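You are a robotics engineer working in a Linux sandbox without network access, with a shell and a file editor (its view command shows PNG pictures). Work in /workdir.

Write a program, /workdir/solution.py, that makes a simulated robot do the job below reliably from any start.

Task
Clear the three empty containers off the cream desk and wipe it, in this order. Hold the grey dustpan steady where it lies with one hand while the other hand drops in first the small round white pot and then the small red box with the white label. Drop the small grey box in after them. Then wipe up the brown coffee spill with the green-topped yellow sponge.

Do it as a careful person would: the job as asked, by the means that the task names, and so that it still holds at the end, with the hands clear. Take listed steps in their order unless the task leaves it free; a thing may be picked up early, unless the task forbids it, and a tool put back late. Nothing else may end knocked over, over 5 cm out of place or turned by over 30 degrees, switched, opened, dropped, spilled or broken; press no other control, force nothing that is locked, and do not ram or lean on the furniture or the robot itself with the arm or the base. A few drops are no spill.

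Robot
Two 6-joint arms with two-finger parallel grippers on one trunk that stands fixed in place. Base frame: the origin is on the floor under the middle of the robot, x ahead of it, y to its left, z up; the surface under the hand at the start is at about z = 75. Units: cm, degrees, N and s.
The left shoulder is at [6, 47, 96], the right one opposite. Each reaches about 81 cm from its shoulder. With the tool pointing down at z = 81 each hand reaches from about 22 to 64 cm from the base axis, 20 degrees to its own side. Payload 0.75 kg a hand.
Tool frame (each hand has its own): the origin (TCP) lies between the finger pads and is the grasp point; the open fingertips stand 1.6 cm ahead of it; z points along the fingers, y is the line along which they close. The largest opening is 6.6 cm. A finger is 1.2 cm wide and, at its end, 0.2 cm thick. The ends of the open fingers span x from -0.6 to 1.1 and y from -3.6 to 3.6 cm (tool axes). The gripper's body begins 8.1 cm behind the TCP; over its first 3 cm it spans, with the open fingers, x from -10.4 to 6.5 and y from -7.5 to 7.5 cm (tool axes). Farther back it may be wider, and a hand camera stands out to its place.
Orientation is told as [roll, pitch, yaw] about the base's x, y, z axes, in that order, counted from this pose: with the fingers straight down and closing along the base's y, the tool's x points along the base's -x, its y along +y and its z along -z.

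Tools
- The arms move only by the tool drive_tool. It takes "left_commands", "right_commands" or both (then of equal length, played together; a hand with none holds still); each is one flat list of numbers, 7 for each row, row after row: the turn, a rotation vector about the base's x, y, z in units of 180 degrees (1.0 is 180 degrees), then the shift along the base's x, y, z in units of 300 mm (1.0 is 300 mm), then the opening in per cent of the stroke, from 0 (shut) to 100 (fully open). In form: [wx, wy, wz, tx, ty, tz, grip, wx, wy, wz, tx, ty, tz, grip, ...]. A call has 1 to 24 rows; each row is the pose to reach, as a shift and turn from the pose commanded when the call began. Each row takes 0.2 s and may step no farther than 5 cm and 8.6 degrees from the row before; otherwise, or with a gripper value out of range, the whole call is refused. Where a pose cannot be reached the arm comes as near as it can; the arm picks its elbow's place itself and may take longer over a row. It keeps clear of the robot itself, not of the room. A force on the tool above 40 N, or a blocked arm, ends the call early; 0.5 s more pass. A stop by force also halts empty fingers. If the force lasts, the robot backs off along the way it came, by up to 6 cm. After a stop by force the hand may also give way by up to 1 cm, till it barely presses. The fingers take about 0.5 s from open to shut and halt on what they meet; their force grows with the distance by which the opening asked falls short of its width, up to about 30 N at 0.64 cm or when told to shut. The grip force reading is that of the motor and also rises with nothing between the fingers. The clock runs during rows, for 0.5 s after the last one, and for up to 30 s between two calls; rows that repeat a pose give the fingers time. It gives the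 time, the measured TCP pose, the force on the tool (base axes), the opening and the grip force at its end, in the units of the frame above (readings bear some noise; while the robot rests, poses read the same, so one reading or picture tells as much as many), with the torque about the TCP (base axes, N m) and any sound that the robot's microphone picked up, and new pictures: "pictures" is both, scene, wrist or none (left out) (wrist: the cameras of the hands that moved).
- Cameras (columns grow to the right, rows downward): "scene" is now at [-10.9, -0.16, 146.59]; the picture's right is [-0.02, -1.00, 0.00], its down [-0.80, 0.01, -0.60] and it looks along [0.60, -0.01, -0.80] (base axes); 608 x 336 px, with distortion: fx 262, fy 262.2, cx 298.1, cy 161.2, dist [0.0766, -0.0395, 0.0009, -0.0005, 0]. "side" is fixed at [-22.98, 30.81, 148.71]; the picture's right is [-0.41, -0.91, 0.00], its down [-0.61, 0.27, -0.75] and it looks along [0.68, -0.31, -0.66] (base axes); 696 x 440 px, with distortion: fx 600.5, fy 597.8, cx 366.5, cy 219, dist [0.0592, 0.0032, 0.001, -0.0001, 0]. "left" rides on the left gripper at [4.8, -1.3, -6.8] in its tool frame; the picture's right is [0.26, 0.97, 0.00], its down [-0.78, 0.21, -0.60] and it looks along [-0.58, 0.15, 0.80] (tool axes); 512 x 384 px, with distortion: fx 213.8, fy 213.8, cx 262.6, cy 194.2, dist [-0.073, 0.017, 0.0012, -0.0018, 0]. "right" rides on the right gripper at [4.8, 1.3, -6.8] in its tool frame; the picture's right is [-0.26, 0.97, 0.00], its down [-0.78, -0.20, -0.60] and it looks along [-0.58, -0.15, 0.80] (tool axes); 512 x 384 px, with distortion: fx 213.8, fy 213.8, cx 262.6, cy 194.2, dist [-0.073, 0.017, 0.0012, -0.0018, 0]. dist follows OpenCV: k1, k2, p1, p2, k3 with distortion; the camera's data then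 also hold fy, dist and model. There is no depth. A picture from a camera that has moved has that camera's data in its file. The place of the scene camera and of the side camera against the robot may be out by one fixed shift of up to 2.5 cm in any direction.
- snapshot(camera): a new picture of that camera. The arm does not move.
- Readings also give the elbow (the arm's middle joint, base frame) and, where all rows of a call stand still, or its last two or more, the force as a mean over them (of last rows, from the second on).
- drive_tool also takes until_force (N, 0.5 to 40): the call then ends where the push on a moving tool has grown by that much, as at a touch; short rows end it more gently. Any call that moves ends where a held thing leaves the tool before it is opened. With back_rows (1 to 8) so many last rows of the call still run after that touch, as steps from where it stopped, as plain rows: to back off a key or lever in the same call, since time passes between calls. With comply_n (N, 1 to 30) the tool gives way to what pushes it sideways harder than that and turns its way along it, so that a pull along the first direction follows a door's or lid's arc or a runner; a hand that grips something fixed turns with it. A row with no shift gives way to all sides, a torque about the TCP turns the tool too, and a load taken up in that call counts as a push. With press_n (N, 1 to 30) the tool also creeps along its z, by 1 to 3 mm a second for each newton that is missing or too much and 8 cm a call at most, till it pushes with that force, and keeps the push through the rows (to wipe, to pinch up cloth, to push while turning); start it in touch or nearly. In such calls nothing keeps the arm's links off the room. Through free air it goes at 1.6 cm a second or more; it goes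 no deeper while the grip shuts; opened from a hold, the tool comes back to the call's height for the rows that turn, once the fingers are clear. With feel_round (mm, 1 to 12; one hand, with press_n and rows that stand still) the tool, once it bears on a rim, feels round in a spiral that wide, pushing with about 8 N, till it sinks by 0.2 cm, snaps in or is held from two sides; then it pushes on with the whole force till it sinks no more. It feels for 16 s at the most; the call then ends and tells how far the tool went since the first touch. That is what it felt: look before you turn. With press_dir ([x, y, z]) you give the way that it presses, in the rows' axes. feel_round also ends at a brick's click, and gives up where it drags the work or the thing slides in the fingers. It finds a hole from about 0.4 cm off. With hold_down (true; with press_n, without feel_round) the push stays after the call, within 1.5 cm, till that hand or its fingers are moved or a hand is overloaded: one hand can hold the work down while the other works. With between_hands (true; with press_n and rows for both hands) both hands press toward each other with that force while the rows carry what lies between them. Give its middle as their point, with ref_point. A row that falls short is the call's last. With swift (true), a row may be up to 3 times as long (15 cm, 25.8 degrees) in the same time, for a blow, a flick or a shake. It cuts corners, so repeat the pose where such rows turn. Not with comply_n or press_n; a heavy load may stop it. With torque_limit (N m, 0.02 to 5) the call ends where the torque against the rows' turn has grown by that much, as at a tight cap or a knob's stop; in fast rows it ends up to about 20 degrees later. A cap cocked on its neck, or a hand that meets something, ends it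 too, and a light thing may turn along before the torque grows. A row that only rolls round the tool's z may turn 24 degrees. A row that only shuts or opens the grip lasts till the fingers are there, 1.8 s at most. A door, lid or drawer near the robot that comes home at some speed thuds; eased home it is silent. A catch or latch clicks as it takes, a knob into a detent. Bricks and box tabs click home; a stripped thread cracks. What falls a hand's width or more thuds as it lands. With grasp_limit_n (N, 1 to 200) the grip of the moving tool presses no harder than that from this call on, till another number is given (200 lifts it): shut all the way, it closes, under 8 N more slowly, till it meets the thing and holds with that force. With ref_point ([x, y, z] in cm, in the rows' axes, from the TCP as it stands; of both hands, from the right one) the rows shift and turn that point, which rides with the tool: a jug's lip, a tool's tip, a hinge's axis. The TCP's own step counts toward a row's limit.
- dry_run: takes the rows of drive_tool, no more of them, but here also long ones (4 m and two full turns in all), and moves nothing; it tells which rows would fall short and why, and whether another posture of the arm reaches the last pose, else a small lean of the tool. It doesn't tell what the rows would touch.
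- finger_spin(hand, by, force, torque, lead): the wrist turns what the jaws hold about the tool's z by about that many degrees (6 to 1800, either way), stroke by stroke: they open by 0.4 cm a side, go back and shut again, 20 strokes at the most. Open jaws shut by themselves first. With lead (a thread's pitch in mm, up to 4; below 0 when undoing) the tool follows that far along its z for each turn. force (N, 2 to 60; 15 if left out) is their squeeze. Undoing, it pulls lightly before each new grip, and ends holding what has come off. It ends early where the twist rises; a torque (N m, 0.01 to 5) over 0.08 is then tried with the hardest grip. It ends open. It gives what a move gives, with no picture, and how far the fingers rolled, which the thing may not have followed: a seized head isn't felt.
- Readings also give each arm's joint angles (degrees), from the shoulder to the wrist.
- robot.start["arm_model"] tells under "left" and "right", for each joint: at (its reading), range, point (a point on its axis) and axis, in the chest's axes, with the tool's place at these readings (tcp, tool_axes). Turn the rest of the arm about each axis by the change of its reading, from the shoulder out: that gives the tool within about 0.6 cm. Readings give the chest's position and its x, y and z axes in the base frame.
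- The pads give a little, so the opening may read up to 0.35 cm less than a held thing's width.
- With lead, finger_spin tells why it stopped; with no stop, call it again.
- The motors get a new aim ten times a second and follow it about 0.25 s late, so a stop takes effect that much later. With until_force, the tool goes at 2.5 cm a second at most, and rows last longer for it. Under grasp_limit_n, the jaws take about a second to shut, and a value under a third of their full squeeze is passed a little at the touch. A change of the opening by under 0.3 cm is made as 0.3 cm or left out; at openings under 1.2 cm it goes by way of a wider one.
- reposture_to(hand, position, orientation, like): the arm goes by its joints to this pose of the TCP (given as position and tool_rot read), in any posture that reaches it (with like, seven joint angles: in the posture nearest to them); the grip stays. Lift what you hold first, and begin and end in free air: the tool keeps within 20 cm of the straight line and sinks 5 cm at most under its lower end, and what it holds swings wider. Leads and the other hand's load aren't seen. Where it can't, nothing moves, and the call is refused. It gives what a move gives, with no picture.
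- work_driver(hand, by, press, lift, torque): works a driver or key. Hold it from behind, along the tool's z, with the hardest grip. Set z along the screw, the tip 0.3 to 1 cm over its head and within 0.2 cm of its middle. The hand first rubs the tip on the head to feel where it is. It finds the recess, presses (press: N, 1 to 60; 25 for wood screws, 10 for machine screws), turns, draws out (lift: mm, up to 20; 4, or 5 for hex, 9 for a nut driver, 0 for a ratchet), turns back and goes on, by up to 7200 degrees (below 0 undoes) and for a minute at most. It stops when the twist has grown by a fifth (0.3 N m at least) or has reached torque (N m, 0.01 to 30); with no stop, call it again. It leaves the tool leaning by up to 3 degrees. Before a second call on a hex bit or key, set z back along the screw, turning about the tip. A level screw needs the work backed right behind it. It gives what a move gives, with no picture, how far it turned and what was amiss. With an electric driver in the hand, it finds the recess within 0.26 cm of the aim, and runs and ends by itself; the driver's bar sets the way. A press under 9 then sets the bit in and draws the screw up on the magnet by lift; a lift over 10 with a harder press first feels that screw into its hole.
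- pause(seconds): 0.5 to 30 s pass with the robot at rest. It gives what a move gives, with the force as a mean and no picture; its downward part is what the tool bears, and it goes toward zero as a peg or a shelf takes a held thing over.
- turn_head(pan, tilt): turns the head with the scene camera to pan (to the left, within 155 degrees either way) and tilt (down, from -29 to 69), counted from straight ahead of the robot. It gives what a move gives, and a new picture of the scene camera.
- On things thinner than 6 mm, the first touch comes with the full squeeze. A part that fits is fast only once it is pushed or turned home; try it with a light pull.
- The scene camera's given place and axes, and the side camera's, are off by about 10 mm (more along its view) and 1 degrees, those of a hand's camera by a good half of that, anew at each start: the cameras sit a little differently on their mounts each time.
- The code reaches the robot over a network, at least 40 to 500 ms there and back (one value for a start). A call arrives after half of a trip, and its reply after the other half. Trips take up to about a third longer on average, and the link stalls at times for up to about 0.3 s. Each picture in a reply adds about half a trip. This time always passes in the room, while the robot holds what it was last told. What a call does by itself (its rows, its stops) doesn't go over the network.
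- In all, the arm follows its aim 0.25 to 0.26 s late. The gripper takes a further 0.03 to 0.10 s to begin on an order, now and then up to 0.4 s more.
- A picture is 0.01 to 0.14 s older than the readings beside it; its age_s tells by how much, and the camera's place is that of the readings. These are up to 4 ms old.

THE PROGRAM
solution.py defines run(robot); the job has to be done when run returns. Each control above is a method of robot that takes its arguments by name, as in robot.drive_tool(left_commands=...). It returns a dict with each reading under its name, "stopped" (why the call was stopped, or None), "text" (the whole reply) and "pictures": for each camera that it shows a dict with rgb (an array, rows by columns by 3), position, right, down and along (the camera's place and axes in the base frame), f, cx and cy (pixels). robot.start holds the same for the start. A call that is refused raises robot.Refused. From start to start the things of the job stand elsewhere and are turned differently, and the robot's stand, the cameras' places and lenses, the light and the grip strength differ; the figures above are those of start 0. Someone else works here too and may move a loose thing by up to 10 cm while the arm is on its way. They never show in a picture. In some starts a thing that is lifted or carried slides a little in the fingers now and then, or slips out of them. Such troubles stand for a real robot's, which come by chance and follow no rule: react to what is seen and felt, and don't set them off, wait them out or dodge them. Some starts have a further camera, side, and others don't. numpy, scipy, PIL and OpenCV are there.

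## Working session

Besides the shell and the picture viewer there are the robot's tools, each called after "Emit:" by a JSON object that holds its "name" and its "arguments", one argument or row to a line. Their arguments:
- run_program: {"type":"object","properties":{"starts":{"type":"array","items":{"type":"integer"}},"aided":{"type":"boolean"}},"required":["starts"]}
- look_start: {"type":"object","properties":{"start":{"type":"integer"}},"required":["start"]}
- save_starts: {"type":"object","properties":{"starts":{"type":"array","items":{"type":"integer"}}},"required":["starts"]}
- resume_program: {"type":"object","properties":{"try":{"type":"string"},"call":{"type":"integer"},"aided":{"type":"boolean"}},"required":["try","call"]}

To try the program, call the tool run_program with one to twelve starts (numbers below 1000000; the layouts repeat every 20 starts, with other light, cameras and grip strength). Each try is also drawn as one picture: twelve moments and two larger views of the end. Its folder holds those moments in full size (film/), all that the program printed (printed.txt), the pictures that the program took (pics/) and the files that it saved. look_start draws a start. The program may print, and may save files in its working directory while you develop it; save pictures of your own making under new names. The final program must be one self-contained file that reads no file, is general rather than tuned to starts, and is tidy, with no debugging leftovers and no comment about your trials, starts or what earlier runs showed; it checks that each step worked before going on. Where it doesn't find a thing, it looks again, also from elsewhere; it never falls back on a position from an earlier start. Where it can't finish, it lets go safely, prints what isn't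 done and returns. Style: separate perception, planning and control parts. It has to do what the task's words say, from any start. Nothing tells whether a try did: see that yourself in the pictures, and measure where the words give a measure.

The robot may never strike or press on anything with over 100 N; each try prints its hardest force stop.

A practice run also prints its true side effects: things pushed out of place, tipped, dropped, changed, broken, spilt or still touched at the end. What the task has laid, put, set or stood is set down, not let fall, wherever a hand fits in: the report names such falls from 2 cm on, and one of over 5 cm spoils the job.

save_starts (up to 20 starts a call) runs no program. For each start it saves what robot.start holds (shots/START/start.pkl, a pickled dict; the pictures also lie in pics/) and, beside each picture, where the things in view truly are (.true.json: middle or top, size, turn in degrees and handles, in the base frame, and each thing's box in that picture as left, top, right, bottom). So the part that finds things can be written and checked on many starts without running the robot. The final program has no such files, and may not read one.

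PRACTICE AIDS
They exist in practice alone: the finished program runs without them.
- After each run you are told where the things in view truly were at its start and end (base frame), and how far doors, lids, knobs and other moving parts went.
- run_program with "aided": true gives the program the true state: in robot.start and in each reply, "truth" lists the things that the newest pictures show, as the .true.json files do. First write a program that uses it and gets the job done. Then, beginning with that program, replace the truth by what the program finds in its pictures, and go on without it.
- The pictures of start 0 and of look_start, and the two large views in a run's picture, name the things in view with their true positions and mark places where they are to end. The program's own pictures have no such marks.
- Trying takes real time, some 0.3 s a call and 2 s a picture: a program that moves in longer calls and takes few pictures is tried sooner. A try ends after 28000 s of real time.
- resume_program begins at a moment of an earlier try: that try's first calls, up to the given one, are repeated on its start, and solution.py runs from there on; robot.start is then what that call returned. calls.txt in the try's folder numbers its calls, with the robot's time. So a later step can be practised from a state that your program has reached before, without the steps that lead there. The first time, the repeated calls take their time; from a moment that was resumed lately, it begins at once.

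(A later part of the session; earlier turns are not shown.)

```bash
cd /workdir && cat src/4_plan.py
```

```text
# ======================================================================================
# Planning
# ======================================================================================

SIDES = ("left", "right")
OTHER = dict(zip(SIDES, SIDES[::-1]))
LOOK_DISTANCES = (9.0, 4.5)             # how far short of a grip the hand stops to look
CARRY_LIFT, SPONGE_LIFT = 9.0, 3.5
TRAVEL_SAG = 2.0                        # how far the soft arm may hang below a route
FINGER_PLAY = 1.5                       # a thing's width plus this is the least useful opening
ARMS_APART = 2.0


class ArmModel:
    """Kinematics of one arm with the elbow up, and a cover of spheres for its links and gripper."""

    # (distance from the elbow, radius)
    FOREARM = np.array([(0, 5.3), (4, 4.6), (8, 3.6), (11, 2.9), (14, 2.9), (17, 2.9), (20, 3.2),
                        (23, 4.0), (26.5, 4.2), (30, 4.0)])
    # (x, y, z, radius) in the tool frame
    PALM = np.array([(x, y, -9.8, 2.1) for x in (-2.0, 2.0) for y in (-5.6, -2.8, 0, 2.8, 5.6)]
                    + [(0, 0, -13, 3.6), (0, 0, -16.5, 3.8), (-5, 0, -12.3, 2.4), (-8.6, 0, -11.3, 3.4)])
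    # (x, y beyond the finger's inner face, z, radius)
    FINGER = np.array([(0.25, 0.1, 1.15, 0.5), (0.25, 0.25, 0.3, 0.7), (0.15, 0.45, -0.8, 0.95),
                       (0.1, 0.75, -2.3, 1.3), (0, 1.1, -4.2, 1.7), (0, 1.2, -6.5, 1.9)])

    def __init__(self, side, start):
        model = start["arm_model"][side]
        points = np.array(model["point"]) + start["chest position"]
        self.side, self.shoulder = side, points[1]
        self.upper, self.fore = np.linalg.norm(points[3] - points[1]), np.linalg.norm(points[5] - points[3])
        self.hand = np.linalg.norm(np.array(model["tcp"]) - model["point"][5])
        rise, outward = points[3] - points[1], unit((points[5] - points[1])[:2])
        self.crook = np.degrees(np.arctan2(rise[:2] @ outward, rise[2])) - model["at"][1]
        self.lowest_rise = 90 - self.crook - model["range"][1][1]
        y = -1.3 if side == "left" else 1.3
        self.camera = np.array([(4.9, y, -7.2, 1.6), (4.3, y, -9.8, 2.2)])

    def _joints(self, tools):
        """Elbows, wrists, and the upper arm's rise in radians."""
        wrist = tools.p - self.hand * tools.R[..., 2]
        span = wrist - self.shoulder
        length = np.linalg.norm(span, axis=-1)
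        cosine = (self.upper ** 2 + length ** 2 - self.fore ** 2) / (2 * self.upper * length)
        rise = np.arcsin(span[..., 2] / length) + np.arccos(cosine.clip(-1, 1))
        upper = np.cos(rise)[..., None] * unit(span * [1, 1, 0]) + np.sin(rise)[..., None] * UP
        return self.shoulder + self.upper * upper, wrist, rise

    def slack(self, tools):
        """How far each pose is from the end of the arm's range: cm of reach, or eights of degrees."""
        elbow, wrist, rise = self._joints(tools)
        span, forearm = wrist - self.shoulder, unit(wrist - elbow)
        hinge = unit(np.cross(forearm, tools.R[..., 2]))

        def angle(a, b):
            return np.degrees(np.arccos((a * b).sum(axis=-1).clip(-1, 1)))

        pitch = angle(forearm, tools.R[..., 2])
        spare = [np.degrees(rise) - self.lowest_rise, pitch - 12, 124 - pitch,
                 100 - angle(hinge, unit(np.cross(UP, span))), 160 - angle(hinge, tools.R[..., 1])]
        return np.min([self.upper + self.fore - 0.3 - np.linalg.norm(span, axis=-1),
                       np.linalg.norm(span[..., :2], axis=-1) - 12, np.min(spare, axis=0) / 8], axis=0)

    def spheres(self, tools, opening):
        """Centres (poses, spheres, 3) and radii of the cover; the fingers' come last."""
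        elbow, wrist, _ = self._joints(tools)
        upper, side = elbow - self.shoulder, unit(np.cross(UP, wrist - self.shoulder))
        crook = np.radians(self.crook)
        bend = np.cos(crook) * (np.cos(crook) * upper - np.sin(crook) * np.cross(side, upper))
        spread = (np.asarray(opening)[..., None] / 2 * tools.R[..., 1])[..., None, :]
        rigid = np.vstack([self.PALM, self.camera])
        centres = [self.shoulder + np.linspace(0.2, 1, 7)[:, None] * bend[..., None, :],
                   elbow[..., None, :] + self.FOREARM[:, :1] / 30 * (wrist - elbow)[..., None, :],
                   tools.outward(rigid[:, :3]),
                   *(tools.outward(self.FINGER[:, :3] * [1, sign, 1]) + sign * spread for sign in (1, -1))]
        radii = np.r_[np.full(6, 3.0), 5.0, self.FOREARM[:, 1], rigid[:, 3], self.FINGER[:, 3], self.FINGER[:, 3]]
        return np.concatenate(centres, axis=-2), radii

    def coordinates(self, tools):
        """Poses as distance and bearing from the shoulder, height, yaw from that bearing, tilt, lean."""
        reach = tools.p - self.shoulder
        yaw, pitch, lean = Rotation.from_matrix(tools.R @ FINGERS_DOWN).as_euler("ZYX", True).T
        return columns(np.linalg.norm(reach[..., :2], axis=-1), heading(reach), tools.p[..., 2],
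                       wrap(yaw - heading(reach)), -pitch, lean)

    def poses(self, coordinates):
        distance, bearing, z, yaw, tilt, lean = np.asarray(coordinates, float).T
        place = rotated(turn("z", bearing), columns(distance, 0, z)) + self.shoulder * [1, 1, 0]
        return Pose(place, tool_axes(bearing + yaw, tilt, lean))

    def strain(self, tools):
        """A cost for postures far from the one in which the hand works best."""
        _, _, _, yaw, tilt, lean = self.coordinates(tools).T
        return (yaw / 70) ** 2 + 2 * (yaw / 100) ** 6 + ((tilt - 8) / 28) ** 2 + (lean / 30) ** 2


def sphere_gaps(centres, radii, other_centres, other_radii):
    """For each of many covers of spheres, the gap to one other cover."""
    apart = (cdist(centres.reshape(-1, 3), other_centres) - other_radii).min(axis=1)
    return (apart.reshape(centres.shape[:-1]) - radii).min(axis=-1)


def crowding(gaps, comfortable=2.0):
    """A cost that grows as a gap closes, and is infinite once it has."""
    return np.where(gaps > 0, 3.0 * (1 - gaps / comfortable).clip(0) ** 2, np.inf)


@dataclass(frozen=True)
class Solid:
    """A box to keep `margin` away from; `rounding` widens it into an upright cylinder."""
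    pose: Pose
    half: np.ndarray
    margin: float
    rounding: float = 0.0

    @staticmethod
    def spanning(frame, xs, ys, zs, margin, rounding=0.0):
        spans = np.array([xs, ys, zs], float)
        middle = Pose(frame.outward(spans.mean(axis=1)), frame.R)
        return Solid(middle, np.ptp(spans, axis=1) / 2, margin, rounding)

    def distance(self, points):
        x, y, z = np.moveaxis(abs(self.pose.inward(points)) - self.half, -1, 0)
        level = np.hypot(x.clip(0), y.clip(0)) + np.maximum(x, y).clip(max=0) - self.rounding
        return np.hypot(level.clip(0), z.clip(0)) + np.maximum(level, z).clip(max=0) - self.margin

    def gaps(self, centres, radii):
        """For each of many covers of spheres, the gap to this solid; those far off aren't looked into."""
        middles, spread = centres.mean(axis=0), np.linalg.norm(np.ptp(centres, axis=0), axis=-1)
        near = self.distance(middles) - radii - spread < 6
        return (self.distance(centres[:, near]) - radii[near]).min(axis=1, initial=6.0)


# Fixed furniture as x, y and z spans, measured from the desk's near left corner.
FURNITURE = {
    "instruments": ((9, 70), (17, 70), (0, 33)),
    "tray on the instruments": ((22, 70), (17, 70), (33, 40)),
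    "keyboard": ((45.5, 58), (-41, -3), (0, 1.8)),
    "shelf post": ((42.5, 45), (-46, -43.5), (0, 55)),
    "mouse": ((41, 52), (-57, -50), (0, 4)),
    "computer": ((25.3, 66), (-79, -62.4), (0, 35.3)),
    "shelf": ((39.5, 70), (-61, 15), (38.5, 65)),
}
ROBOT_TABLE = Solid.spanning(Pose.flat(0, 0, 0), (-40, 17.5), (-70, 70), (-20, 8.3), 0.0)


def solids_of(name, shape, frame):
    length, width, height = shape.size
    if name == BOTTLE:
        return [Solid.spanning(frame, (0, 0), (0, 0), zs, 1.0, radius)
                for zs, radius in (((0, 12), 3.75), ((12, 18), 2.8), ((18, 24), 4.2))]
    if name == PAN:
        slope = np.degrees(np.arctan2(PAN_WALL_HEIGHT, PAN_LIP - PAN_WALL_KINK))
        taper = frame @ Pose(np.array([PAN_WALL_KINK, 0, PAN_WALL_HEIGHT]), turn("y", slope))
        walls = [Solid.spanning(frame, (PAN_BACK, PAN_BACK + 1.3), (-PAN_HALF_WIDTH, PAN_HALF_WIDTH),
                                (0, PAN_WALL_HEIGHT), 0.4)]
        for sign in (1, -1):
            ys = (sign * (PAN_HALF_WIDTH - 0.3), sign * PAN_HALF_WIDTH)
            walls += [Solid.spanning(frame, (PAN_BACK, PAN_WALL_KINK), ys, (0, PAN_WALL_HEIGHT), 0.4),
                      Solid.spanning(taper, (0, 16.8), ys, (-5, 0), 0.4)]
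        return walls + [Solid.spanning(frame, (-PAN_LIP, PAN_BACK), (-1.1, 1.1), (3.1, 6.3), 0.3)]
    if not shape.period:
        return [Solid.spanning(frame, (0, 0), (0, 0), (0, height), 0.3, width / 2)]
    return [Solid.spanning(frame, (-length / 2, length / 2), (-width / 2, width / 2), (0, height), 0.3)]


def underside(shape):
    """Points round the rim of a shape's bottom."""
    length, width, _ = shape.size
    if not shape.period:
        return rings((width / 2, 0))[::2]
    xs, ys = (np.linspace(-side / 2, side / 2, int(side / 1.8) + 2) for side in (length, width))
    return np.array([(x, y, 0) for x in xs for y in ys if x in xs[[0, -1]] or y in ys[[0, -1]]])


class Space:
    """The free space round one arm."""

    def __init__(self, arm, calibration, solids, other_arm=None):
        self.arm, self.calibration, self.solids, self.other_arm = arm, calibration, solids, other_arm

    def slack(self, tools):
        return self.arm.slack(self.calibration.as_read(self.arm.side, tools))

    def cover(self, tools, opening, load=None):
        """The spheres of the arm and of the points (tool frame) that it carries."""
        centres, radii = self.arm.spheres(tools, opening)
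        if load is None:
            return centres, radii
        return np.concatenate([centres, tools.outward(load)], axis=1), np.r_[radii, np.full(load.shape[-2], 0.2)]

    def gaps(self, tools, opening, load=None):
        """For each pose, the room (cm) that is left: in reach, over the desk, to each obstacle."""
        read = self.calibration.as_read(self.arm.side, tools)
        as_read, own = self.arm.spheres(read, FULL_OPENING)
        centres, radii = self.cover(tools, opening, load)
        hand, palm = slice(12, len(own)), slice(12, len(own) - 2 * len(self.arm.FINGER))
        gaps = [self.arm.slack(read), (centres[:, palm, 2] - radii[palm]).min(axis=1) - DESK_Z - 0.7,
                2 * np.minimum(*(ROBOT_TABLE.gaps(c[:, hand], own[hand]) for c in (centres, as_read)))]
        gaps += [solid.gaps(centres, radii) for solid in self.solids]
        if self.other_arm is not None:
            gaps.append(sphere_gaps(centres, radii, *self.other_arm) - ARMS_APART)
        return np.stack(gaps, axis=1)

    def costs(self, paths, opening, load=None):
        """For a stack of paths: how cramped and awkward each is; infinite where it can't be taken."""
        costs = np.full(len(paths), np.inf)
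        reached = self.slack(paths[:, -1]) > 0
        if reached.any():
            paths, opening = paths[reached], np.broadcast_to(opening, len(reached))[reached]
            load = load[reached] if np.ndim(load) == 3 else load
            gaps = np.min([self.gaps(paths[:, k], opening, load) for k in range(paths.p.shape[1])], axis=0)
            costs[reached] = crowding(gaps).sum(axis=1) + self.arm.strain(paths[:, -1])
        return costs

    def route(self, start, goal, opening, load=None):
        """Closely spaced poses from start to goal that keep clear even if the arm sags; or None."""
        ends = np.array([self.arm.coordinates(start), self.arm.coordinates(goal)])
        per_step = np.array([2.5, 2.5, 2.5, 5.0, 5.0, 5.0])
        lifts = [np.outer(ends[:, 2].max() + extra - ends[:, 2], [0, 0, 1, 0, 0, 0]) for extra in (0, 3, 6, 10)]
        swerves = np.random.default_rng(0).uniform([-18, -14, 0, 0, -15, 0], [3, 14, 22, 0, 15, 0], (240, 2, 6))
        for detour in [0.0, *lifts, *(swerves * np.linspace(0.2, 1, len(swerves))[:, None, None])]:
            corners = [ends[0], *(ends + detour), ends[1]]
            legs = [np.linspace(a, b, int(np.ceil(abs((b - a) / per_step).max())) + 1)[1:]
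                    for a, b in zip(corners, corners[1:])]
            tools = self.arm.poses(np.vstack([ends[0], *legs]))
            gaps = np.minimum(*(self.gaps(tools.shifted(-sag * UP), opening, load) for sag in (0, TRAVEL_SAG)))
            wanted = np.r_[0.0, 0.0, np.full(gaps.shape[1] - 2, 1.0)]
            for end in (0, -1):
                away = np.linalg.norm(tools.p - tools.p[end], axis=1)[:, None]
                wanted = np.minimum(wanted, gaps[end] - 0.3 + 0.15 * away)
            if (gaps >= wanted).all():
                return tools
        return None


# ---- Ways to grip ----------------------------------------------------------------------

@dataclass(frozen=True)
class Grasp:
    """A way to grip a thing, or a stack of ways."""
    path: Pose                          # tool poses in the thing's frame: two to look from, then to the grip
    held: Pose                          # the thing in the tool frame, once the fingers have squared it up
    width: np.ndarray                   # the opening then
    opening: np.ndarray                 # the opening on the way in
    cost: np.ndarray

    @staticmethod
    def entering(tools, squared, width, opening, cost, back=None):
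        """Grips reached along a line; by default it runs between the vertical and the fingers' direction."""
        back = unit(UP - tools.R[..., 2]) if back is None else back
        path = Pose.stack([tools.shifted(distance * back) for distance in (*LOOK_DISTANCES, 0.0)])
        return Grasp(path, squared.inverse(), *columns(width, opening, cost).T)

    def __getitem__(self, index):
        return Grasp(*(part[index] for part in vars(self).values()))

    def __len__(self):
        return len(self.cost)


def now_and_then(rng, count, chance, low, high):
    """Random numbers, most of them zero."""
    return rng.uniform(low, high, count) * (rng.random(count) < chance)


def container_grasps(shape, rng, count=1500):
    """Grips across a container's sides, with the fingertips just clear of the desk."""
    length, width, height = shape.size
    tilt = rng.uniform(-12, 52, count)
    skew, lean, along, across = (now_and_then(rng, count, chance * bool(shape.period), -most, most)
                                 for chance, most in ((0.4, 16), (0.2, 20), (0.4, 1.0), (0.15, 1.0)))
    quarter = rng.integers(4, size=count) if length < 5.3 else 2 * rng.integers(2, size=count)
    yaw = 90.0 * quarter if shape.period else rng.uniform(0, 360, count)
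    side, extent = np.where(quarter % 2, length, width), np.where(quarter % 2, width, length)
    along, across = along * (extent / 2 - 1.3).clip(0), across * (FULL_OPENING - 1.2 - side) / 2
    narrow = (rng.random(count) < 0.3) & (side < 4.2) & (across == 0)

    def tool(yaw_turned, leaning, sideways, opening):
        R = turn("z", yaw_turned) @ turn("x", leaning) @ tool_axes(0, tilt)
        p = rotated(turn("z", yaw), columns(along, sideways, 0)) - R @ [0.25, 0, TIP_AHEAD - min(1.4, 0.45 * height)]
        lowest = (R[:, 2] @ (FINGERTIP * [1, 0, 1]).T).min(axis=1) - abs(R[:, 2, 1]) * opening / 2
        p[:, 2] = max(0.35, height - 3.4) - lowest
        return Pose(p, R)

    narrow |= (abs(lean) > 8) & (across == 0)
    opening = np.where(narrow, np.minimum(side + FINGER_PLAY, FULL_OPENING), FULL_OPENING)
    cost = (abs(skew) / 7 + abs(lean) / 5 + 0.7 * abs(along) + 2 * abs(across) + (side - 4.2).clip(0)
            + 1.2 * (opening < FULL_OPENING))
    return Grasp.entering(tool(yaw + skew, lean, across, opening), tool(yaw, 0 * lean, 0, 0), side, opening, cost)


def handle_grasps():
    x, yaw, tilt, lean = np.array(list(itertools.product(
        (-8.5, -11.5, -14.5), (0, 180), (-25, -12, 0, 15, 30, 45), (-40, -25, -12, 0, 12, 25, 40)))).T
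    R = turn("z", yaw) @ turn("x", lean) @ tool_axes(0, tilt)
    tools = Pose(columns(x, 0, handle_height(x)) - R @ [0.2, 0, 0], R)
    return Grasp.entering(tools, tools, 2.2, FULL_OPENING, ((x + 11) / 5) ** 2 + (lean / 25) ** 2)


def sponge_grasps(shape, bite=2.6):
    """The sponge is as wide as the open hand, so it is pinched at a corner, which enters the fingers aslant."""
    length, width, _ = shape.size
    quarter, tilt = np.array(list(itertools.product(range(4), (0, 8, 16, 25, 35)))).T
    outward = turn("z", 45 + 90 * quarter)[..., 0]
    tips = np.sign(outward) * [length / 2, width / 2, 0] - bite * outward + 0.7 * UP
    R = tool_axes(heading(-outward), tilt)
    tools = Pose(tips - R @ [0.25, 0, TIP_AHEAD], R)
    return Grasp.entering(tools, tools, 2 * bite, FULL_OPENING, tilt / 20, unit(UP + 0.6 * outward))


@dataclass(frozen=True)
class Transfer:
    """A way to get a container into the dustpan, or a stack of ways."""
    grasp: Grasp
    spot: Pose                          # the container as it is let go, in the dustpan's frame
    cost: np.ndarray

    def __getitem__(self, index):
        return Transfer(self.grasp[index], self.spot[index], self.cost[index])

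    def __len__(self):
        return len(self.cost)

    def release(self, pan):
        return pan @ self.spot @ self.grasp.held.inverse()


@dataclass(frozen=True)
class Plan:
    """Which hand moves the next container and how; and how the other hand holds the dustpan."""
    picker: str
    transfer: Transfer
    hold: Grasp = None                  # None: the other hand stays as it is
    hold_late: bool = False             # there's room for the hold only once the container is lifted
    cost: float = 0.0


class Planner:
    """Chooses where to look from, how to grip, and where to let go."""

    def __init__(self, arms, calibration, world):
        self.arms, self.calibration, self.world = arms, calibration, world
        self.rng = np.random.default_rng(0)

    def space(self, side, other_tool=None, without=()):
        """The room for an arm, the other arm's tool being at a pose, with some things left out."""
        world, solids = self.world, []
        if world.corner is not None:
            solids += [Solid.spanning(Pose.flat(*world.corner, 0), *spans, 1.5) for spans in FURNITURE.values()]
            if BOTTLE not in world.things:
                solids.append(Solid.spanning(Pose.flat(*world.corner, 0), *zip(*BOTTLE_AREA), (0, 24), 0.0))
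        for name, thing in world.things.items():
            if name not in without:
                solids += solids_of(name, thing.shape, thing.pose)
            elif name == PAN:
                solids += solids_of(name, thing.shape, thing.pose)[:-1]
        other = None if other_tool is None else self.arms[OTHER[side]].spheres(other_tool, 4.0)
        return Space(self.arms[side], self.calibration, solids, other)

    def parking(self, side):
        """High up and drawn in, out of the head camera's way."""
        return self.arms[side].poses((19, -50, 113, 0, 0, 0) if side == "left" else (22, 32, 112, 0, 0, 0))

    @staticmethod
    def viewpoint(space, point, distance, twist=0.0):
        """A tool pose whose camera has a point in clear view, about `distance` ahead of the TCP."""
        yaw, tilt, angle, farther = np.array(list(itertools.product(
            range(-60, 61, 15), (-12, 0, 15, 30, 45), (12, 20, 32), (0, 3, 6)))).T
        R = tool_axes(heading(point - space.arm.shoulder) + yaw, tilt)
        rays = rotated(turn("y", -angle), columns(0, 0, distance + farther + 7))
        tools = Pose(point - rotated(R, space.arm.camera[0, :3] + rays), R)
        costs = space.costs(Pose.stack([tools.shifted(-(TRAVEL_SAG + 2) * UP), tools]), FULL_OPENING)
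        costs += ((yaw - twist) / 20) ** 2 + ((angle - 12) / 12) ** 2 + farther / 3
        return tools[costs.argmin()] if np.isfinite(costs.min()) else None

    @staticmethod
    def rated(space, thing, grasps, lift=CARRY_LIFT):
        """The possible ones among some grasps, with their full cost, the best first."""
        paths = thing.pose @ grasps.path
        stops = [paths[:, -1].shifted(lift * UP), *(paths[:, k] for k in range(paths.p.shape[1]))]
        costs = grasps.cost + space.costs(Pose.stack(stops), grasps.opening)
        return replace(grasps, cost=costs)[np.argsort(costs)[:np.isfinite(costs).sum()]]

    def transfers(self, side, other_tool, name, count=3000):
        """Good ways to get a container into the dustpan, each to another spot; the best first."""
        thing, pan, rng = self.world.things[name], self.world.things[PAN].pose, self.rng
        space = self.space(side, other_tool, (name,))
        grasps = self.rated(space, thing, container_grasps(thing.shape, rng))
        if not len(grasps):
            return None
        many, rim, height = 12 * count, underside(thing.shape), thing.shape.size[2]
        chances = np.exp((grasps.cost[0] - grasps.cost) / 2)
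        grasps = grasps[rng.choice(len(grasps), many, p=chances / chances.sum())]
        spots = rng.uniform((-2, -10.5, 0), (9.5, 10.5, 0), (many, 3))
        aim = heading(pan.outward(spots) - space.arm.shoulder) - pan.yaw + rng.normal(0, 28, many)
        extra_tilt = now_and_then(rng, many, 0.5, -8, 32 if height < 2.5 else 8)
        R = turn("ZYZ", columns(aim, -extra_tilt, -heading(-grasps.held.R[:, 0])))
        spots[:, 2] = 0.5 + now_and_then(rng, many, 0.5, 0, 3) - (R[:, 2] @ rim.T).min(axis=1)
        fall = spots[:, 2] + height / 2 * (R[:, 2, 2] - 1)
        costs = (grasps.cost + (1.0 if height < 2.5 else 2.0) * fall + 3 * (fall > 1.7)
                 + (spots[:, 0] - 6).clip(0) ** 2 / 5)
        ways = Transfer(grasps, Pose(spots + PAN_FLOOR * UP, R), costs)
        ways = ways[np.flatnonzero((space.slack(ways.release(pan)) > 0) & (fall < 3.8))[:count]]
        if not len(ways):
            return None
        tools = ways.release(pan)
        costs = ways.cost + space.costs(Pose.stack([tools.shifted(lift * UP) for lift in (CARRY_LIFT, 3, 0)]),
                                        ways.grasp.width + FINGER_PLAY, ways.grasp.held.outward(rim))
        order = np.argsort(costs)[:np.isfinite(costs).sum()]
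        cells = np.c_[ways.spot.p[order, :2] / 1.5, ways.spot.p[order, 2] / 2, ways.spot.yaw[order] / 60].round()
        order = order[np.sort(np.unique(cells, axis=0, return_index=True)[1])[:90]]
        return replace(ways, cost=costs)[order] if len(order) else None

    def _release_cover(self, side, name, ways, lift=0.0):
        tools = ways.release(self.world.things[PAN].pose).shifted(lift * UP)
        load = ways.grasp.held.outward(underside(self.world.things[name].shape))
        return self.space(side).cover(tools, ways.grasp.width + FINGER_PLAY, load)

    def _clashes(self, side, name, ways, later_name, later_ways):
        """For each spot of one container, the cost that it adds to each way of a later one."""
        cover = self._release_cover(side, later_name, later_ways)
        spots = self.world.things[PAN].pose @ ways.spot
        shape = self.world.things[name].shape
        return np.array([crowding(solids_of(name, shape, Pose.flat(*p[:2], yaw, DESK_Z + PAN_FLOOR))[0].gaps(*cover))
                         for p, yaw in zip(spots.p, spots.yaw)])

    def _ways_with_room_for_last(self, picker, names):
        """Ways for the first containers, with the cost for each choice of their spots, all following."""
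        ways = [self.transfers(picker, None, name) for name in names]
        if any(way is None for way in ways):
            return None, None
        axes = [tuple(k for k in range(len(names)) if k != own) for own in range(len(names))]
        table = sum(np.expand_dims(way.cost, axis) for way, axis in zip(ways, axes))
        if len(names) == 2:
            table = table + self._clashes(picker, names[0], ways[0], names[1], ways[1])
        if GREY_BOX in self.world.unseen:
            return ways, table
        own, other = (self.transfers(side, None, GREY_BOX) for side in (picker, OTHER[picker]))
        last = np.full(table.shape, 40.0 if other is None else other.cost[0] + 2)
        if own is not None:
            clashes = sum(np.expand_dims(self._clashes(picker, name, way, GREY_BOX, own), axis)
                          for name, way, axis in zip(names, ways, axes))
            last = np.minimum(last, (own.cost + clashes).min(axis=-1))
        return ways, table + last

    def with_pan_held(self, names, holding=None):
        """The plan for the first of these containers, chosen so that the others can follow.

        `holding` is the side and tool pose of a hand that holds the dustpan already.
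        """
        pan, plans = self.world.things[PAN], []
        for holder in SIDES if holding is None else holding[:1]:
            picker = OTHER[holder]
            holds = self.rated(self.space(holder, None, (PAN,)), pan, handle_grasps())[:80]
            ways, table = self._ways_with_room_for_last(picker, names) if len(holds) else (None, None)
            if ways is None:
                continue
            releasing = [[self._release_cover(picker, name, way, lift) for lift in (0, CARRY_LIFT)]
                         for name, way in zip(names, ways)]
            picking = [[self.arms[picker].spheres(self.world.things[name].pose @ way.grasp.path[:, k], FULL_OPENING)
                        for k in (0, -1)] for name, way in zip(names, ways)]
            for hold in holds if holding is None else [None]:
                tool = holding[1] if hold is None else pan.pose @ hold.path[-1]
                cover = self.arms[holder].spheres(tool, 3.0)
                for late in (False, True) if holding is None else (False,):
                    total = table + (0.0 if hold is None else hold.cost + 25 * late)
                    for k in range(len(names)):
                        covers = releasing[k] + ([] if late else picking[k])
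                        gaps = np.min([sphere_gaps(*c, *cover) for c in covers], axis=0) - ARMS_APART
                        if late and k == 0:
                            hover = self.arms[holder].spheres(pan.pose @ hold.path[0], FULL_OPENING)
                            gaps = np.minimum(gaps, sphere_gaps(*releasing[0][1], *hover) - ARMS_APART)
                        total = total + crowding(gaps, 4.0).reshape(-1, *[1] * (len(names) - 1 - k))
                    best = np.unravel_index(total.argmin(), total.shape)
                    if np.isfinite(total[best]):
                        plans.append(Plan(picker, ways[0][best[0]], hold, late, total[best]))
        return min(plans, key=lambda plan: plan.cost, default=None)

    def with_either_hand(self, name):
        ways = {side: self.transfers(side, self.parking(OTHER[side]), name) for side in SIDES}
        plans = [Plan(side, way[0], cost=way.cost[0]) for side, way in ways.items() if way is not None]
        return min(plans, key=lambda plan: plan.cost, default=None)

    def sponge_plan(self):
        """The hand and the grasp for wiping, or None."""
        sponge, plans = self.world.things[SPONGE], []
        for side in SIDES:
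            space = self.space(side, self.parking(OTHER[side]), (SPONGE,))
            for grasp in self.rated(space, sponge, sponge_grasps(sponge.shape), SPONGE_LIFT):
                strokes = self.strokes(space, grasp.held, self.world.spill, DESK_Z)
                if strokes:
                    plans.append((grasp.cost - len(strokes) / 8, side, grasp))
        return min(plans, key=lambda plan: plan[0])[1:] if plans else None

    def strokes(self, space, held, stain, level):
        """Tool poses that rub to and fro over a stain, on three arcs about the shoulder from near to far.

        The sponge presses hardest between its middle and the fingers, so that is the part that follows the arcs.
        """
        offsets = stain - space.arm.shoulder
        distances, bearings = np.linalg.norm(offsets[:, :2], axis=1), heading(offsets)
        middle, spread = (distances.max() + distances.min()) / 2, max(np.ptp(distances) / 2 - 1.5, 1.0)
        per_cm = np.degrees(1 / middle)
        span = np.arange(bearings.min() - 4.5 * per_cm, bearings.max() + 4.5 * per_cm, per_cm)
        tool = held.inverse().shifted(held.inverse().p * [-0.5, -0.5, 0])
        load, strokes = held.outward(underside(self.world.things[SPONGE].shape)), []
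        for distance in middle + spread * np.array([-1.0, 0.0, 1.0]):
            places = space.arm.poses(columns(distance, span, level, 0, 0, 0)).p
            arc = Pose(places, turn("z", span - heading(-held.R[0]))) @ tool
            clear = np.isfinite(space.costs(Pose.stack([arc.shifted(SPONGE_LIFT * UP), arc]), 4.0, load))
            runs = [list(run) for free, run in itertools.groupby(range(len(arc)), clear.__getitem__) if free]
            lane = max(runs, key=len, default=[])
            if len(lane) >= 6:
                turns = [lane[k] for k in (len(lane) // 2, 0, -1, 0, -1, len(lane) // 2)]
                for start, end in zip(turns, turns[1:]):
                    strokes += arc[np.linspace(start, end, abs(end - start) // 2 + 2).round().astype(int)]
        return strokes
```

```bash
cd /workdir && cat src/5_control.py src/6_job.py | head -c 29500
```

```text
# ======================================================================================
# Control
# ======================================================================================

class Setback(Exception):
    """A step went wrong; it may be tried again."""


class Link:
    """The robot's latest readings, and the pose and opening that each hand was last told."""

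    ROWS_PER_CALL, ROW_CM, ROW_DEGREES = 24, 4.0, 7.0

    def __init__(self, robot):
        self.robot, self.readings = robot, dict(robot.start)
        self.told = {side: self.read(side) for side in SIDES}
        self.told_opening = dict.fromkeys(SIDES, FULL_OPENING)

    def read(self, side):
        return Pose(np.array(self.readings[f"{side}_position"]),
                    turn("xyz", self.readings[f"{side}_tool_rot"]) @ FINGERS_DOWN)

    def picture(self, camera):
        return self.robot.snapshot(camera=camera)["pictures"][camera]

    def head_picture(self, pan, tilt):
        return self.robot.turn_head(pan=pan, tilt=tilt)["pictures"]["scene"]

    def drive(self, side, poses, **options):
        """Command these poses in turn, with more rows between those that lie far apart.

        Returns why the robot stopped, or None, and the poses that are still to go.
        """
        rows, last = [], self.told[side]
        for pose in poses:
            length = max(np.linalg.norm(pose.p - last.p) / self.ROW_CM, last.angle_to(pose) / self.ROW_DEGREES)
            rows += [last.towards(pose, share) for share in np.linspace(0, 1, int(length) + 2)[1:]]
            last = pose
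        for first in range(0, len(rows), self.ROWS_PER_CALL):
            stopped = self._call(side, rows[first:first + self.ROWS_PER_CALL], options)
            if stopped:
                row = re.search(r"row (\d+)", stopped)
                return stopped, rows[first + (int(row[1]) if row else 0):] or rows[-1:]
        return None, []

    def _call(self, side, rows, options):
        origin, grip = self.told[side], 100 * min(self.told_opening[side] / FULL_OPENING, 1.0)
        commands = [float(number) for row in rows
                    for number in (*turn_between(origin.R, row.R) / np.pi, *(row.p - origin.p) / 30, grip)]
        try:
            reply = self.robot.drive_tool(**{f"{side}_commands": commands}, pictures="none", **options)
        except self.robot.Refused as refusal:
            raise Setback(f"a move was refused: {refusal}") from refusal
        self.readings.update(reply)
        self.told[side] = rows[-1]
        if reply["stopped"] or "out of reach" in reply["text"]:
            for reset in SIDES if reply["stopped"] else (side,):
                self.told[reset] = self.read(reset).shifted(0.4 * UP)
        return reply["stopped"]


@dataclass
class Load:
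    """A thing in the fingers: how it is held, and where it was taken from."""
    name: str
    grasp: Grasp
    origin: Pose


class Hand:
    """Steers one soft arm by its readings, in true poses.

    Friction leaves the arm above its command on the way down and well below it on the way up,
    so places close to the desk are reached from above and in steps.
    """

    GRIP_FORCE, SPONGE_SQUEEZE, RESTARTS = 12.0, 1.7, 10
    TRAVEL_RAISE, RISE_LAG, BLOCKED_LAG = 1.2, 2.3, 2.2

    def __init__(self, side, link, calibration):
        self.side, self.link, self.calibration = side, link, calibration
        self.load = None

    @property
    def tool(self):
        return self.calibration.true_tool(self.side, self.link.read(self.side))

    @property
    def opening(self):
        return self.link.readings[f"{self.side}_opening"]

    @property
    def lag(self):
        """How far the hand stands above its command."""
        return self.link.read(self.side).p[2] - self.link.told[self.side].p[2]

    def drive(self, poses, **options):
        """A soft thing that shifts in the fingers may stop a move; the move goes on unless the load is gone."""
        for _ in range(self.RESTARTS):
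            stopped, poses = self.link.drive(self.side, poses, **options)
            if not stopped:
                return
            self.check_grip()
            if "left the tool" not in stopped:
                break
        raise Setback(stopped)

    def travel(self, route):
        aims = self.calibration.as_read(self.side, route).shifted(self.TRAVEL_RAISE * UP)
        self.drive([*aims[1:], aims[-1]])

    def raise_command(self, height):
        told = self.link.told[self.side]
        self.drive([told.shifted(z * UP) for z in np.linspace(0, height, int(height / 2) + 2)[1:]])

    def rise(self, height):
        self.raise_command(max(self.lag + self.RISE_LAG, 0.0) + height)

    def follow(self, start, goals):
        """Move the command in the same way as the goals lie from a start."""
        told, start = self.link.told[self.side], self.calibration.as_read(self.side, start)
        goals = [self.calibration.as_read(self.side, goal) for goal in goals]
        self.drive([Pose(told.p + goal.p - start.p, goal.R @ start.R.T @ told.R) for goal in goals])

    def step(self, goal):
        """Move the command by what the hand is short of a goal; false if something holds the hand up."""
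        self.follow(self.tool, [goal])
        return self.lag < self.BLOCKED_LAG

    def descend(self, start, goal, early_touch=0.0):
        """Come down along the line from start to goal; a touch up to `early_touch` above it will do."""
        length = left = np.linalg.norm(goal.p - start.p)
        free, tries = True, 3
        while free and tries:
            left = max(left - max(1.2, 0.4 * left), 0.0)
            free = self.step(goal.towards(start, left / length))
            miss = self.tool.p - goal.p
            if left == 0:
                tries = 0 if miss[2] < 0.2 and np.linalg.norm(miss[:2]) < 0.5 else tries - 1
        if not free:
            self.raise_command(1.0)
        if self.tool.p[2] - goal.p[2] > 0.7 + early_touch:
            raise Setback(f"the {self.side} hand met something on its way down")

    def set_opening(self, opening):
        if opening != self.link.told_opening[self.side]:
            self.link.told_opening[self.side] = opening
            self.drive([self.link.told[self.side]] * 3, grasp_limit_n=self.GRIP_FORCE)

    def grip(self, load):
        self.set_opening(self.SPONGE_SQUEEZE if load.name == SPONGE else 0.0)
        self.load = load
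        self.check_grip()

    def let_go(self):
        width, self.load = self.load.grasp.width, None
        self.set_opening(min(width + FINGER_PLAY, FULL_OPENING))

    @property
    def holds(self):
        """Whether the fingers still feel their load."""
        if self.load.name == SPONGE:
            return self.link.readings[f"{self.side}_grip_force"] > 2.5
        return abs(self.opening - self.load.grasp.width) < 0.8

    def check_grip(self):
        if self.load is not None and not self.holds:
            raise Setback(f"the {self.load.name} is not held")


# ======================================================================================
# The job
# ======================================================================================

class Stuck(Exception):
    """The job can't go on."""


class Skills:
    """Looking, moving and gripping: perception, planning and control put together."""

    def __init__(self, robot):
        self.link, self.world = Link(robot), World()
        self.arms = {side: ArmModel(side, robot.start) for side in SIDES}
        self.calibration = Calibration({side: arm.shoulder for side, arm in self.arms.items()})
        self.planner = Planner(self.arms, self.calibration, self.world)
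        self.hands = {side: Hand(side, self.link, self.calibration) for side in SIDES}

    # ---- Moving ------------------------------------------------------------------------

    def free_sides(self):
        return [side for side in SIDES if self.hands[side].load is None]

    def space(self, side):
        load = self.hands[side].load
        return self.planner.space(side, self.hands[OTHER[side]].tool, () if load is None else (load.name,))

    def route(self, side, goal):
        hand = self.hands[side]
        rim = hand.load and hand.load.grasp.held.outward(underside(self.world.things[hand.load.name].shape))
        return self.space(side).route(hand.tool, goal, hand.opening, rim)

    def go(self, side, goal):
        """Travel to a pose in free air; if need be, the other hand makes room first."""
        route, other = self.route(side, goal), OTHER[side]
        if route is None and self.hands[other].load is None:
            retreat = self.route(other, self.planner.parking(other))
            if retreat is not None:
                self.hands[other].travel(retreat)
                route = self.route(side, goal)
        if route is None:
            raise Setback(f"the {side} hand has no clear way")
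        self.hands[side].travel(route)
        self.hands[side].check_grip()

    def park(self, *sides):
        for side in sides:
            parking = self.planner.parking(side)
            if np.linalg.norm(self.hands[side].tool.p - parking.p) > 4:
                self.go(side, parking)

    # ---- Looking -----------------------------------------------------------------------

    def framed(self, view):
        """A view with its camera where it truly is, and the robot and its load hidden."""
        view.camera, view.hidden = self.calibration.camera(view), np.zeros_like(view.hidden)
        for side, hand in self.hands.items():
            if side != view.source:
                view.hide_spheres(*self.arms[side].spheres(hand.tool, hand.opening))
            elif side in self.calibration.mounts:
                hide_fingers(view, self.calibration.mounts[side], hand.opening)
            if hand.load is not None and hand.load.name != PAN:
                carried = hand.tool @ hand.load.grasp.held
                view.hide(carried.outward(self.world.things[hand.load.name].shape.body[0] * 1.2), 3)
        return view

    def view(self, source):
        tool = None if source == "scene" else self.link.read(source)
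        return self.framed(View(self.link.picture(source), source, tool))

    def look_at(self, side, point, distance, twist=0.0):
        """A hand camera's view of a point, or None if the hand can't get a view of it."""
        tool = self.planner.viewpoint(self.space(side), point, distance, twist)
        if tool is None or self.route(side, tool) is None:
            return None
        self.go(side, tool)
        return self.view(side)

    def views_of(self, *points):
        """Views from ever more places: from the head, then from the free hands over points and the desk."""
        yield self.view("scene")
        self.park(*self.free_sides())
        yield self.view("scene")
        spots = [np.r_[self.world.corner + (x, y), DESK_Z] for y in (-12, -32, -52) for x in (12, 32)]
        for point, twist in [*itertools.product(points, (0, -50, 50)), *itertools.product(spots, (0,))]:
            for side in sorted(self.free_sides(), key=lambda s: abs(self.arms[s].shoulder[1] - point[1])):
                self.park(*(other for other in self.free_sides() if other != side))
                view = self.look_at(side, point, 18, twist)
                if view is not None:
                    yield view
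                    break

    def check_pan(self):
        """Make sure with the head camera that the dustpan still lies where it did."""
        before = self.world.things[PAN].pose
        self.world.notice_moves(self.view("scene"), PAN)
        now = self.world.things[PAN].pose
        if PAN in self.world.unseen or np.linalg.norm(now.p - before.p) > 1.0 or now.angle_to(before) > 5:
            raise Setback("the dustpan is not where it was")
        return now

    def close_up(self, side, name, expected):
        """A thing's pose as a hand near to it sees it, which takes up what is left of that hand's error.

        The dustpan is too large to be seen from so close by.
        """
        if name == PAN:
            return self.check_pan()
        view = self.view(side)
        found = self.world.close_up(view, name, expected)
        if found is None:
            self.world.unseen.add(name)
            self.world.update(view)
            raise Setback(f"the {name} is not where it was")
        return found

    # ---- Gripping ----------------------------------------------------------------------

    def take(self, side, name, grasp):
        """Bring a hand round a thing, looking twice on the way, and grip it."""
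        hand, pose, (far, near, grip) = self.hands[side], self.world.things[name].pose, grasp.path
        self.go(side, pose @ far)
        pose = self.close_up(side, name, pose)
        hand.descend(pose @ far, pose @ near, early_touch=1.0)
        pose = self.close_up(side, name, pose)
        hand.set_opening(grasp.opening)
        hand.descend(pose @ near, pose @ grip)
        hand.grip(Load(name, grasp, pose))

    def set_down(self, side, tool, height, early_touch=1.5):
        """From this height over a tool pose, lower the load, let it go and draw back."""
        hand = self.hands[side]
        hand.descend(tool.shifted(height * UP), tool, early_touch)
        hand.check_grip()
        self.withdraw(side)

    def withdraw(self, side):
        """Let go and rise. The sponge springs back to the fingers' width, so it is left the way it was entered."""
        hand = self.hands[side]
        load = hand.load
        resting = hand.tool @ load.grasp.held
        hand.let_go()
        if load.name == SPONGE:
            hand.follow(hand.tool, [resting @ load.grasp.path[1]])
        hand.rise(CARRY_LIFT)
        hand.set_opening(FULL_OPENING)

    def put_back(self, side, pose, height=CARRY_LIFT):
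        tool = pose @ self.hands[side].load.grasp.held.inverse()
        self.go(side, tool.shifted(height * UP))
        self.set_down(side, tool, height)

    def recover(self):
        """After a setback: note what was lost, put back what is still carried, and get clear of the desk."""
        for side, hand in self.hands.items():
            if hand.load is not None and not hand.holds:
                self.world.lose(hand.load.name, (hand.tool @ hand.load.grasp.held).p)
                hand.load = None
                hand.set_opening(FULL_OPENING)
            if hand.load is not None and hand.load.name == PAN:
                continue
            if hand.tool.p[2] < DESK_Z + CARRY_LIFT + 2:
                hand.rise(DESK_Z + CARRY_LIFT + 3 - hand.tool.p[2])
            if hand.load is None:
                hand.set_opening(FULL_OPENING)
            else:
                self.put_back(side, hand.load.origin)


class Job(Skills):
    """The steps of the job, each checked before the next."""

    ATTEMPTS = 6
    CALIBRATION_LOOKS = ((26, -40), (15, 0), (20, 35))      # distance and twist
    SPONGE_PRESS = 0.4

    def __init__(self, robot):
        super().__init__(robot)
        self.sponge_home = None

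    def steps(self):
        return [("finding the things", self.survey),
                *((f"dropping in the {name}", lambda name=name: self.clear(name)) for name in CONTAINERS),
                ("wiping up the spill", self.wipe)]

    def run(self):
        steps = self.steps()
        for index, (_, step) in enumerate(steps):
            try:
                self.persist(step)
            except Stuck as reason:
                print(f"Not done: {', '.join(title for title, _ in steps[index:])} ({reason}).")
                break
        else:
            print("Done.")
        self.leave()

    def persist(self, step):
        for attempt in range(self.ATTEMPTS):
            try:
                if attempt:
                    self.recover()
                return step()
            except Setback as setback:
                print(f"Setback: {setback}.")
        raise Stuck("too many setbacks")

    def unload(self):
        """Set down whatever is still carried, right where it is."""
        for side, hand in self.hands.items():
            if hand.load is not None and hand.load.name != PAN:
                height = (hand.tool @ hand.load.grasp.held).p[2] - DESK_Z
                self.set_down(side, hand.tool.shifted(-height * UP), height, early_touch=height)

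    def leave(self):
        """End with the hands empty and clear."""
        for action in 2 * [self.recover, self.unload, self.release_pan, lambda: self.park(*SIDES)]:
            try:
                action()
            except Setback as setback:
                print(f"Setback: {setback}.")

    # ---- Finding the things ------------------------------------------------------------

    def survey(self):
        world = self.world
        for hand in self.hands.values():
            hand.rise(max(110 - hand.tool.p[2], 0.0))
        self.park(*SIDES)
        for pan, tilt in ((0, 52), (-10, 58), (12, 46)):
            scene = self.framed(View(self.link.head_picture(pan, tilt)))
            world.corner = find_desk_corner(scene)
            if world.corner is not None:
                break
        else:
            raise Stuck("the desk can't be seen")
        world.update(scene)
        self.calibrate(scene)
        self.locate(PAN, *CONTAINERS, SPONGE)

    def calibrate(self, scene):
        """Look at the things with each hand from a few places, and make all the views agree."""
        world, views = self.world, [scene]
        small = [world.things[name].pose.p for name in (*CONTAINERS, SPONGE) if name in world.things]
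        targets = {"left": np.mean(small, axis=0) if small else np.r_[world.corner + (20, -20), DESK_Z],
                   "right": (world.things[PAN].pose.outward([3, 0, 0]) if PAN in world.things
                             else np.r_[world.corner + (15, -42), DESK_Z])}
        for side in SIDES:
            looks = [self.look_at(side, targets[side], *look) for look in self.CALIBRATION_LOOKS]
            looks.append(self.look_at(side, targets[OTHER[side]], 18))
            looks = [view for view in looks if view is not None]
            if not looks:
                raise Setback(f"the {side} hand can't get a view of the desk")
            self.calibration.mounts[side] = fit_mount(looks)
            views += looks
            self.park(side)
        for reach in (7.0, 2.0):
            views = [self.framed(view) for view in views]
            sightings = agreeing([s for view in views for s in world.sightings_near_known_places(view, reach)])
            if not sightings:
                raise Setback("nothing is seen on the desk")
            poses = self.calibration.adjust(sightings)
            for name, pose in poses.items():
                world.place(replace(world.things[name], pose=pose))
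            scene = self.framed(scene)
            corner = find_desk_corner(scene)
            world.corner = world.corner if corner is None else corner
            world.spill = None
            world.unseen.add(BOTTLE)
            for view in views:
                world.find_unseen(self.framed(view))

    def look_for(self, *names):
        """Look from more and more places until it is known where these things are; returns those still missing."""
        known = [self.world.things[name].pose.p for name in names[-1:] if name in self.world.things]
        for view in self.views_of(*known):
            self.world.update(view)
            if self.world.unseen.isdisjoint(names):
                break
        return sorted(self.world.unseen.intersection(names))

    def locate(self, *names):
        missing = self.look_for(*names)
        if missing:
            raise Stuck(f"the {' and the '.join(missing)} can't be found")

    # ---- The containers ----------------------------------------------------------------

    def holder(self):
        return next((side for side, hand in self.hands.items() if hand.load and hand.load.name == PAN), None)

    def hold_pan(self, side, grasp):
        self.take(side, PAN, grasp)
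        self.hands[side].raise_command(0.5)

    def release_pan(self):
        side = self.holder()
        if side is not None:
            self.withdraw(side)
            self.park(side)

    def plan_for(self, name):
        if name == GREY_BOX:
            return self.planner.with_either_hand(name)
        names = [other for other in (POT, RED_BOX) if other not in self.world.cleared | self.world.unseen]
        side = self.holder()
        if side is not None:
            plan = self.planner.with_pan_held(names, (side, self.hands[side].tool))
            if plan is not None:
                return plan
            self.release_pan()
        return self.planner.with_pan_held(names) or self.planner.with_pan_held(names[:1])

    def clear(self, name):
        """Get one container into the dustpan."""
        world = self.world
        if name == GREY_BOX:
            self.release_pan()
        self.locate(PAN, name)
        if name in world.cleared:
            return
        plan = self.plan_for(name)
        if plan is None:
            raise Stuck(f"no hand can bring the {name} to the dustpan")
        picker, other = plan.picker, OTHER[plan.picker]
        if plan.hold is not None and not plan.hold_late:
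            self.park(picker)
            self.hold_pan(other, plan.hold)
        elif self.holder() is None:
            self.park(other)
        pan = world.things[PAN].pose
        self.take(picker, name, plan.transfer.grasp)
        self.hands[picker].rise(CARRY_LIFT)
        self.go(picker, plan.transfer.release(pan).shifted(CARRY_LIFT * UP))
        if plan.hold_late:
            self.hold_pan(other, plan.hold)
        if self.holder() is None:
            self.check_pan()
        self.hands[other].check_grip()
        self.set_down(picker, plan.transfer.release(pan), CARRY_LIFT)
        world.lose(name, (pan @ plan.transfer.spot).p)
        world.update(self.view(picker))
        if name in world.unseen and self.look_for(name):
            print(f"The {name} was let go in the dustpan and is nowhere else, but it can't be made out there.")
            world.unseen.discard(name)
            world.cleared.add(name)
        if name not in world.cleared:
            raise Setback(f"the {name} has missed the dustpan")

    # ---- The spill ---------------------------------------------------------------------

    def look_for_stain(self):
        """Look at the spill's place until it is seen in full; notes and returns what is left of it."""
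        world = self.world
        for view in self.views_of(*([] if world.spill is None else [world.spill.mean(axis=0)])):
            if world.update_spill(view):
                return world.stain
        raise Stuck("the spill can't be seen")

    def scrub(self, side, stain):
        hand = self.hands[side]
        level = hand.load.origin.p[2] - self.SPONGE_PRESS
        strokes = self.planner.strokes(self.space(side), hand.load.grasp.held, stain, level)
        if not strokes:
            raise Setback("the sponge can't be brought to the stain")
        above = strokes[0].shifted(SPONGE_LIFT * UP)
        self.go(side, above)
        hand.descend(above, strokes[0], early_touch=1.0)
        hand.follow(strokes[0], strokes)
        hand.rise(SPONGE_LIFT)
        hand.check_grip()

    def sponge_is_home(self):
        pose, home = self.world.things[SPONGE].pose, self.sponge_home
        return home is None or np.linalg.norm((pose.p - home.p)[:2]) < 3.5 and abs(wrap(pose.yaw - home.yaw, 180)) < 22

    def wipe(self):
        """Wipe until no stain shows, and put the sponge back."""
        for _ in range(self.ATTEMPTS):
            stain = self.look_for_stain()
            if SPONGE in self.world.unseen:
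                self.locate(SPONGE)
            if stain is None and self.sponge_is_home():
                return
            plan = self.planner.sponge_plan()
            if plan is None:
                raise Stuck("no hand can wipe with the sponge")
            side, grasp = plan
            self.park(OTHER[side])
            self.take(side, SPONGE, grasp)
            if self.sponge_home is None:
                self.sponge_home = self.hands[side].load.origin
            self.hands[side].rise(SPONGE_LIFT)
            if stain is not None:
                self.scrub(side, stain)
            self.put_back(side, self.sponge_home, SPONGE_LIFT + 1)
            self.park(side)
        raise Stuck("the stain stays")


def run(robot):
    Job(robot).run()
```

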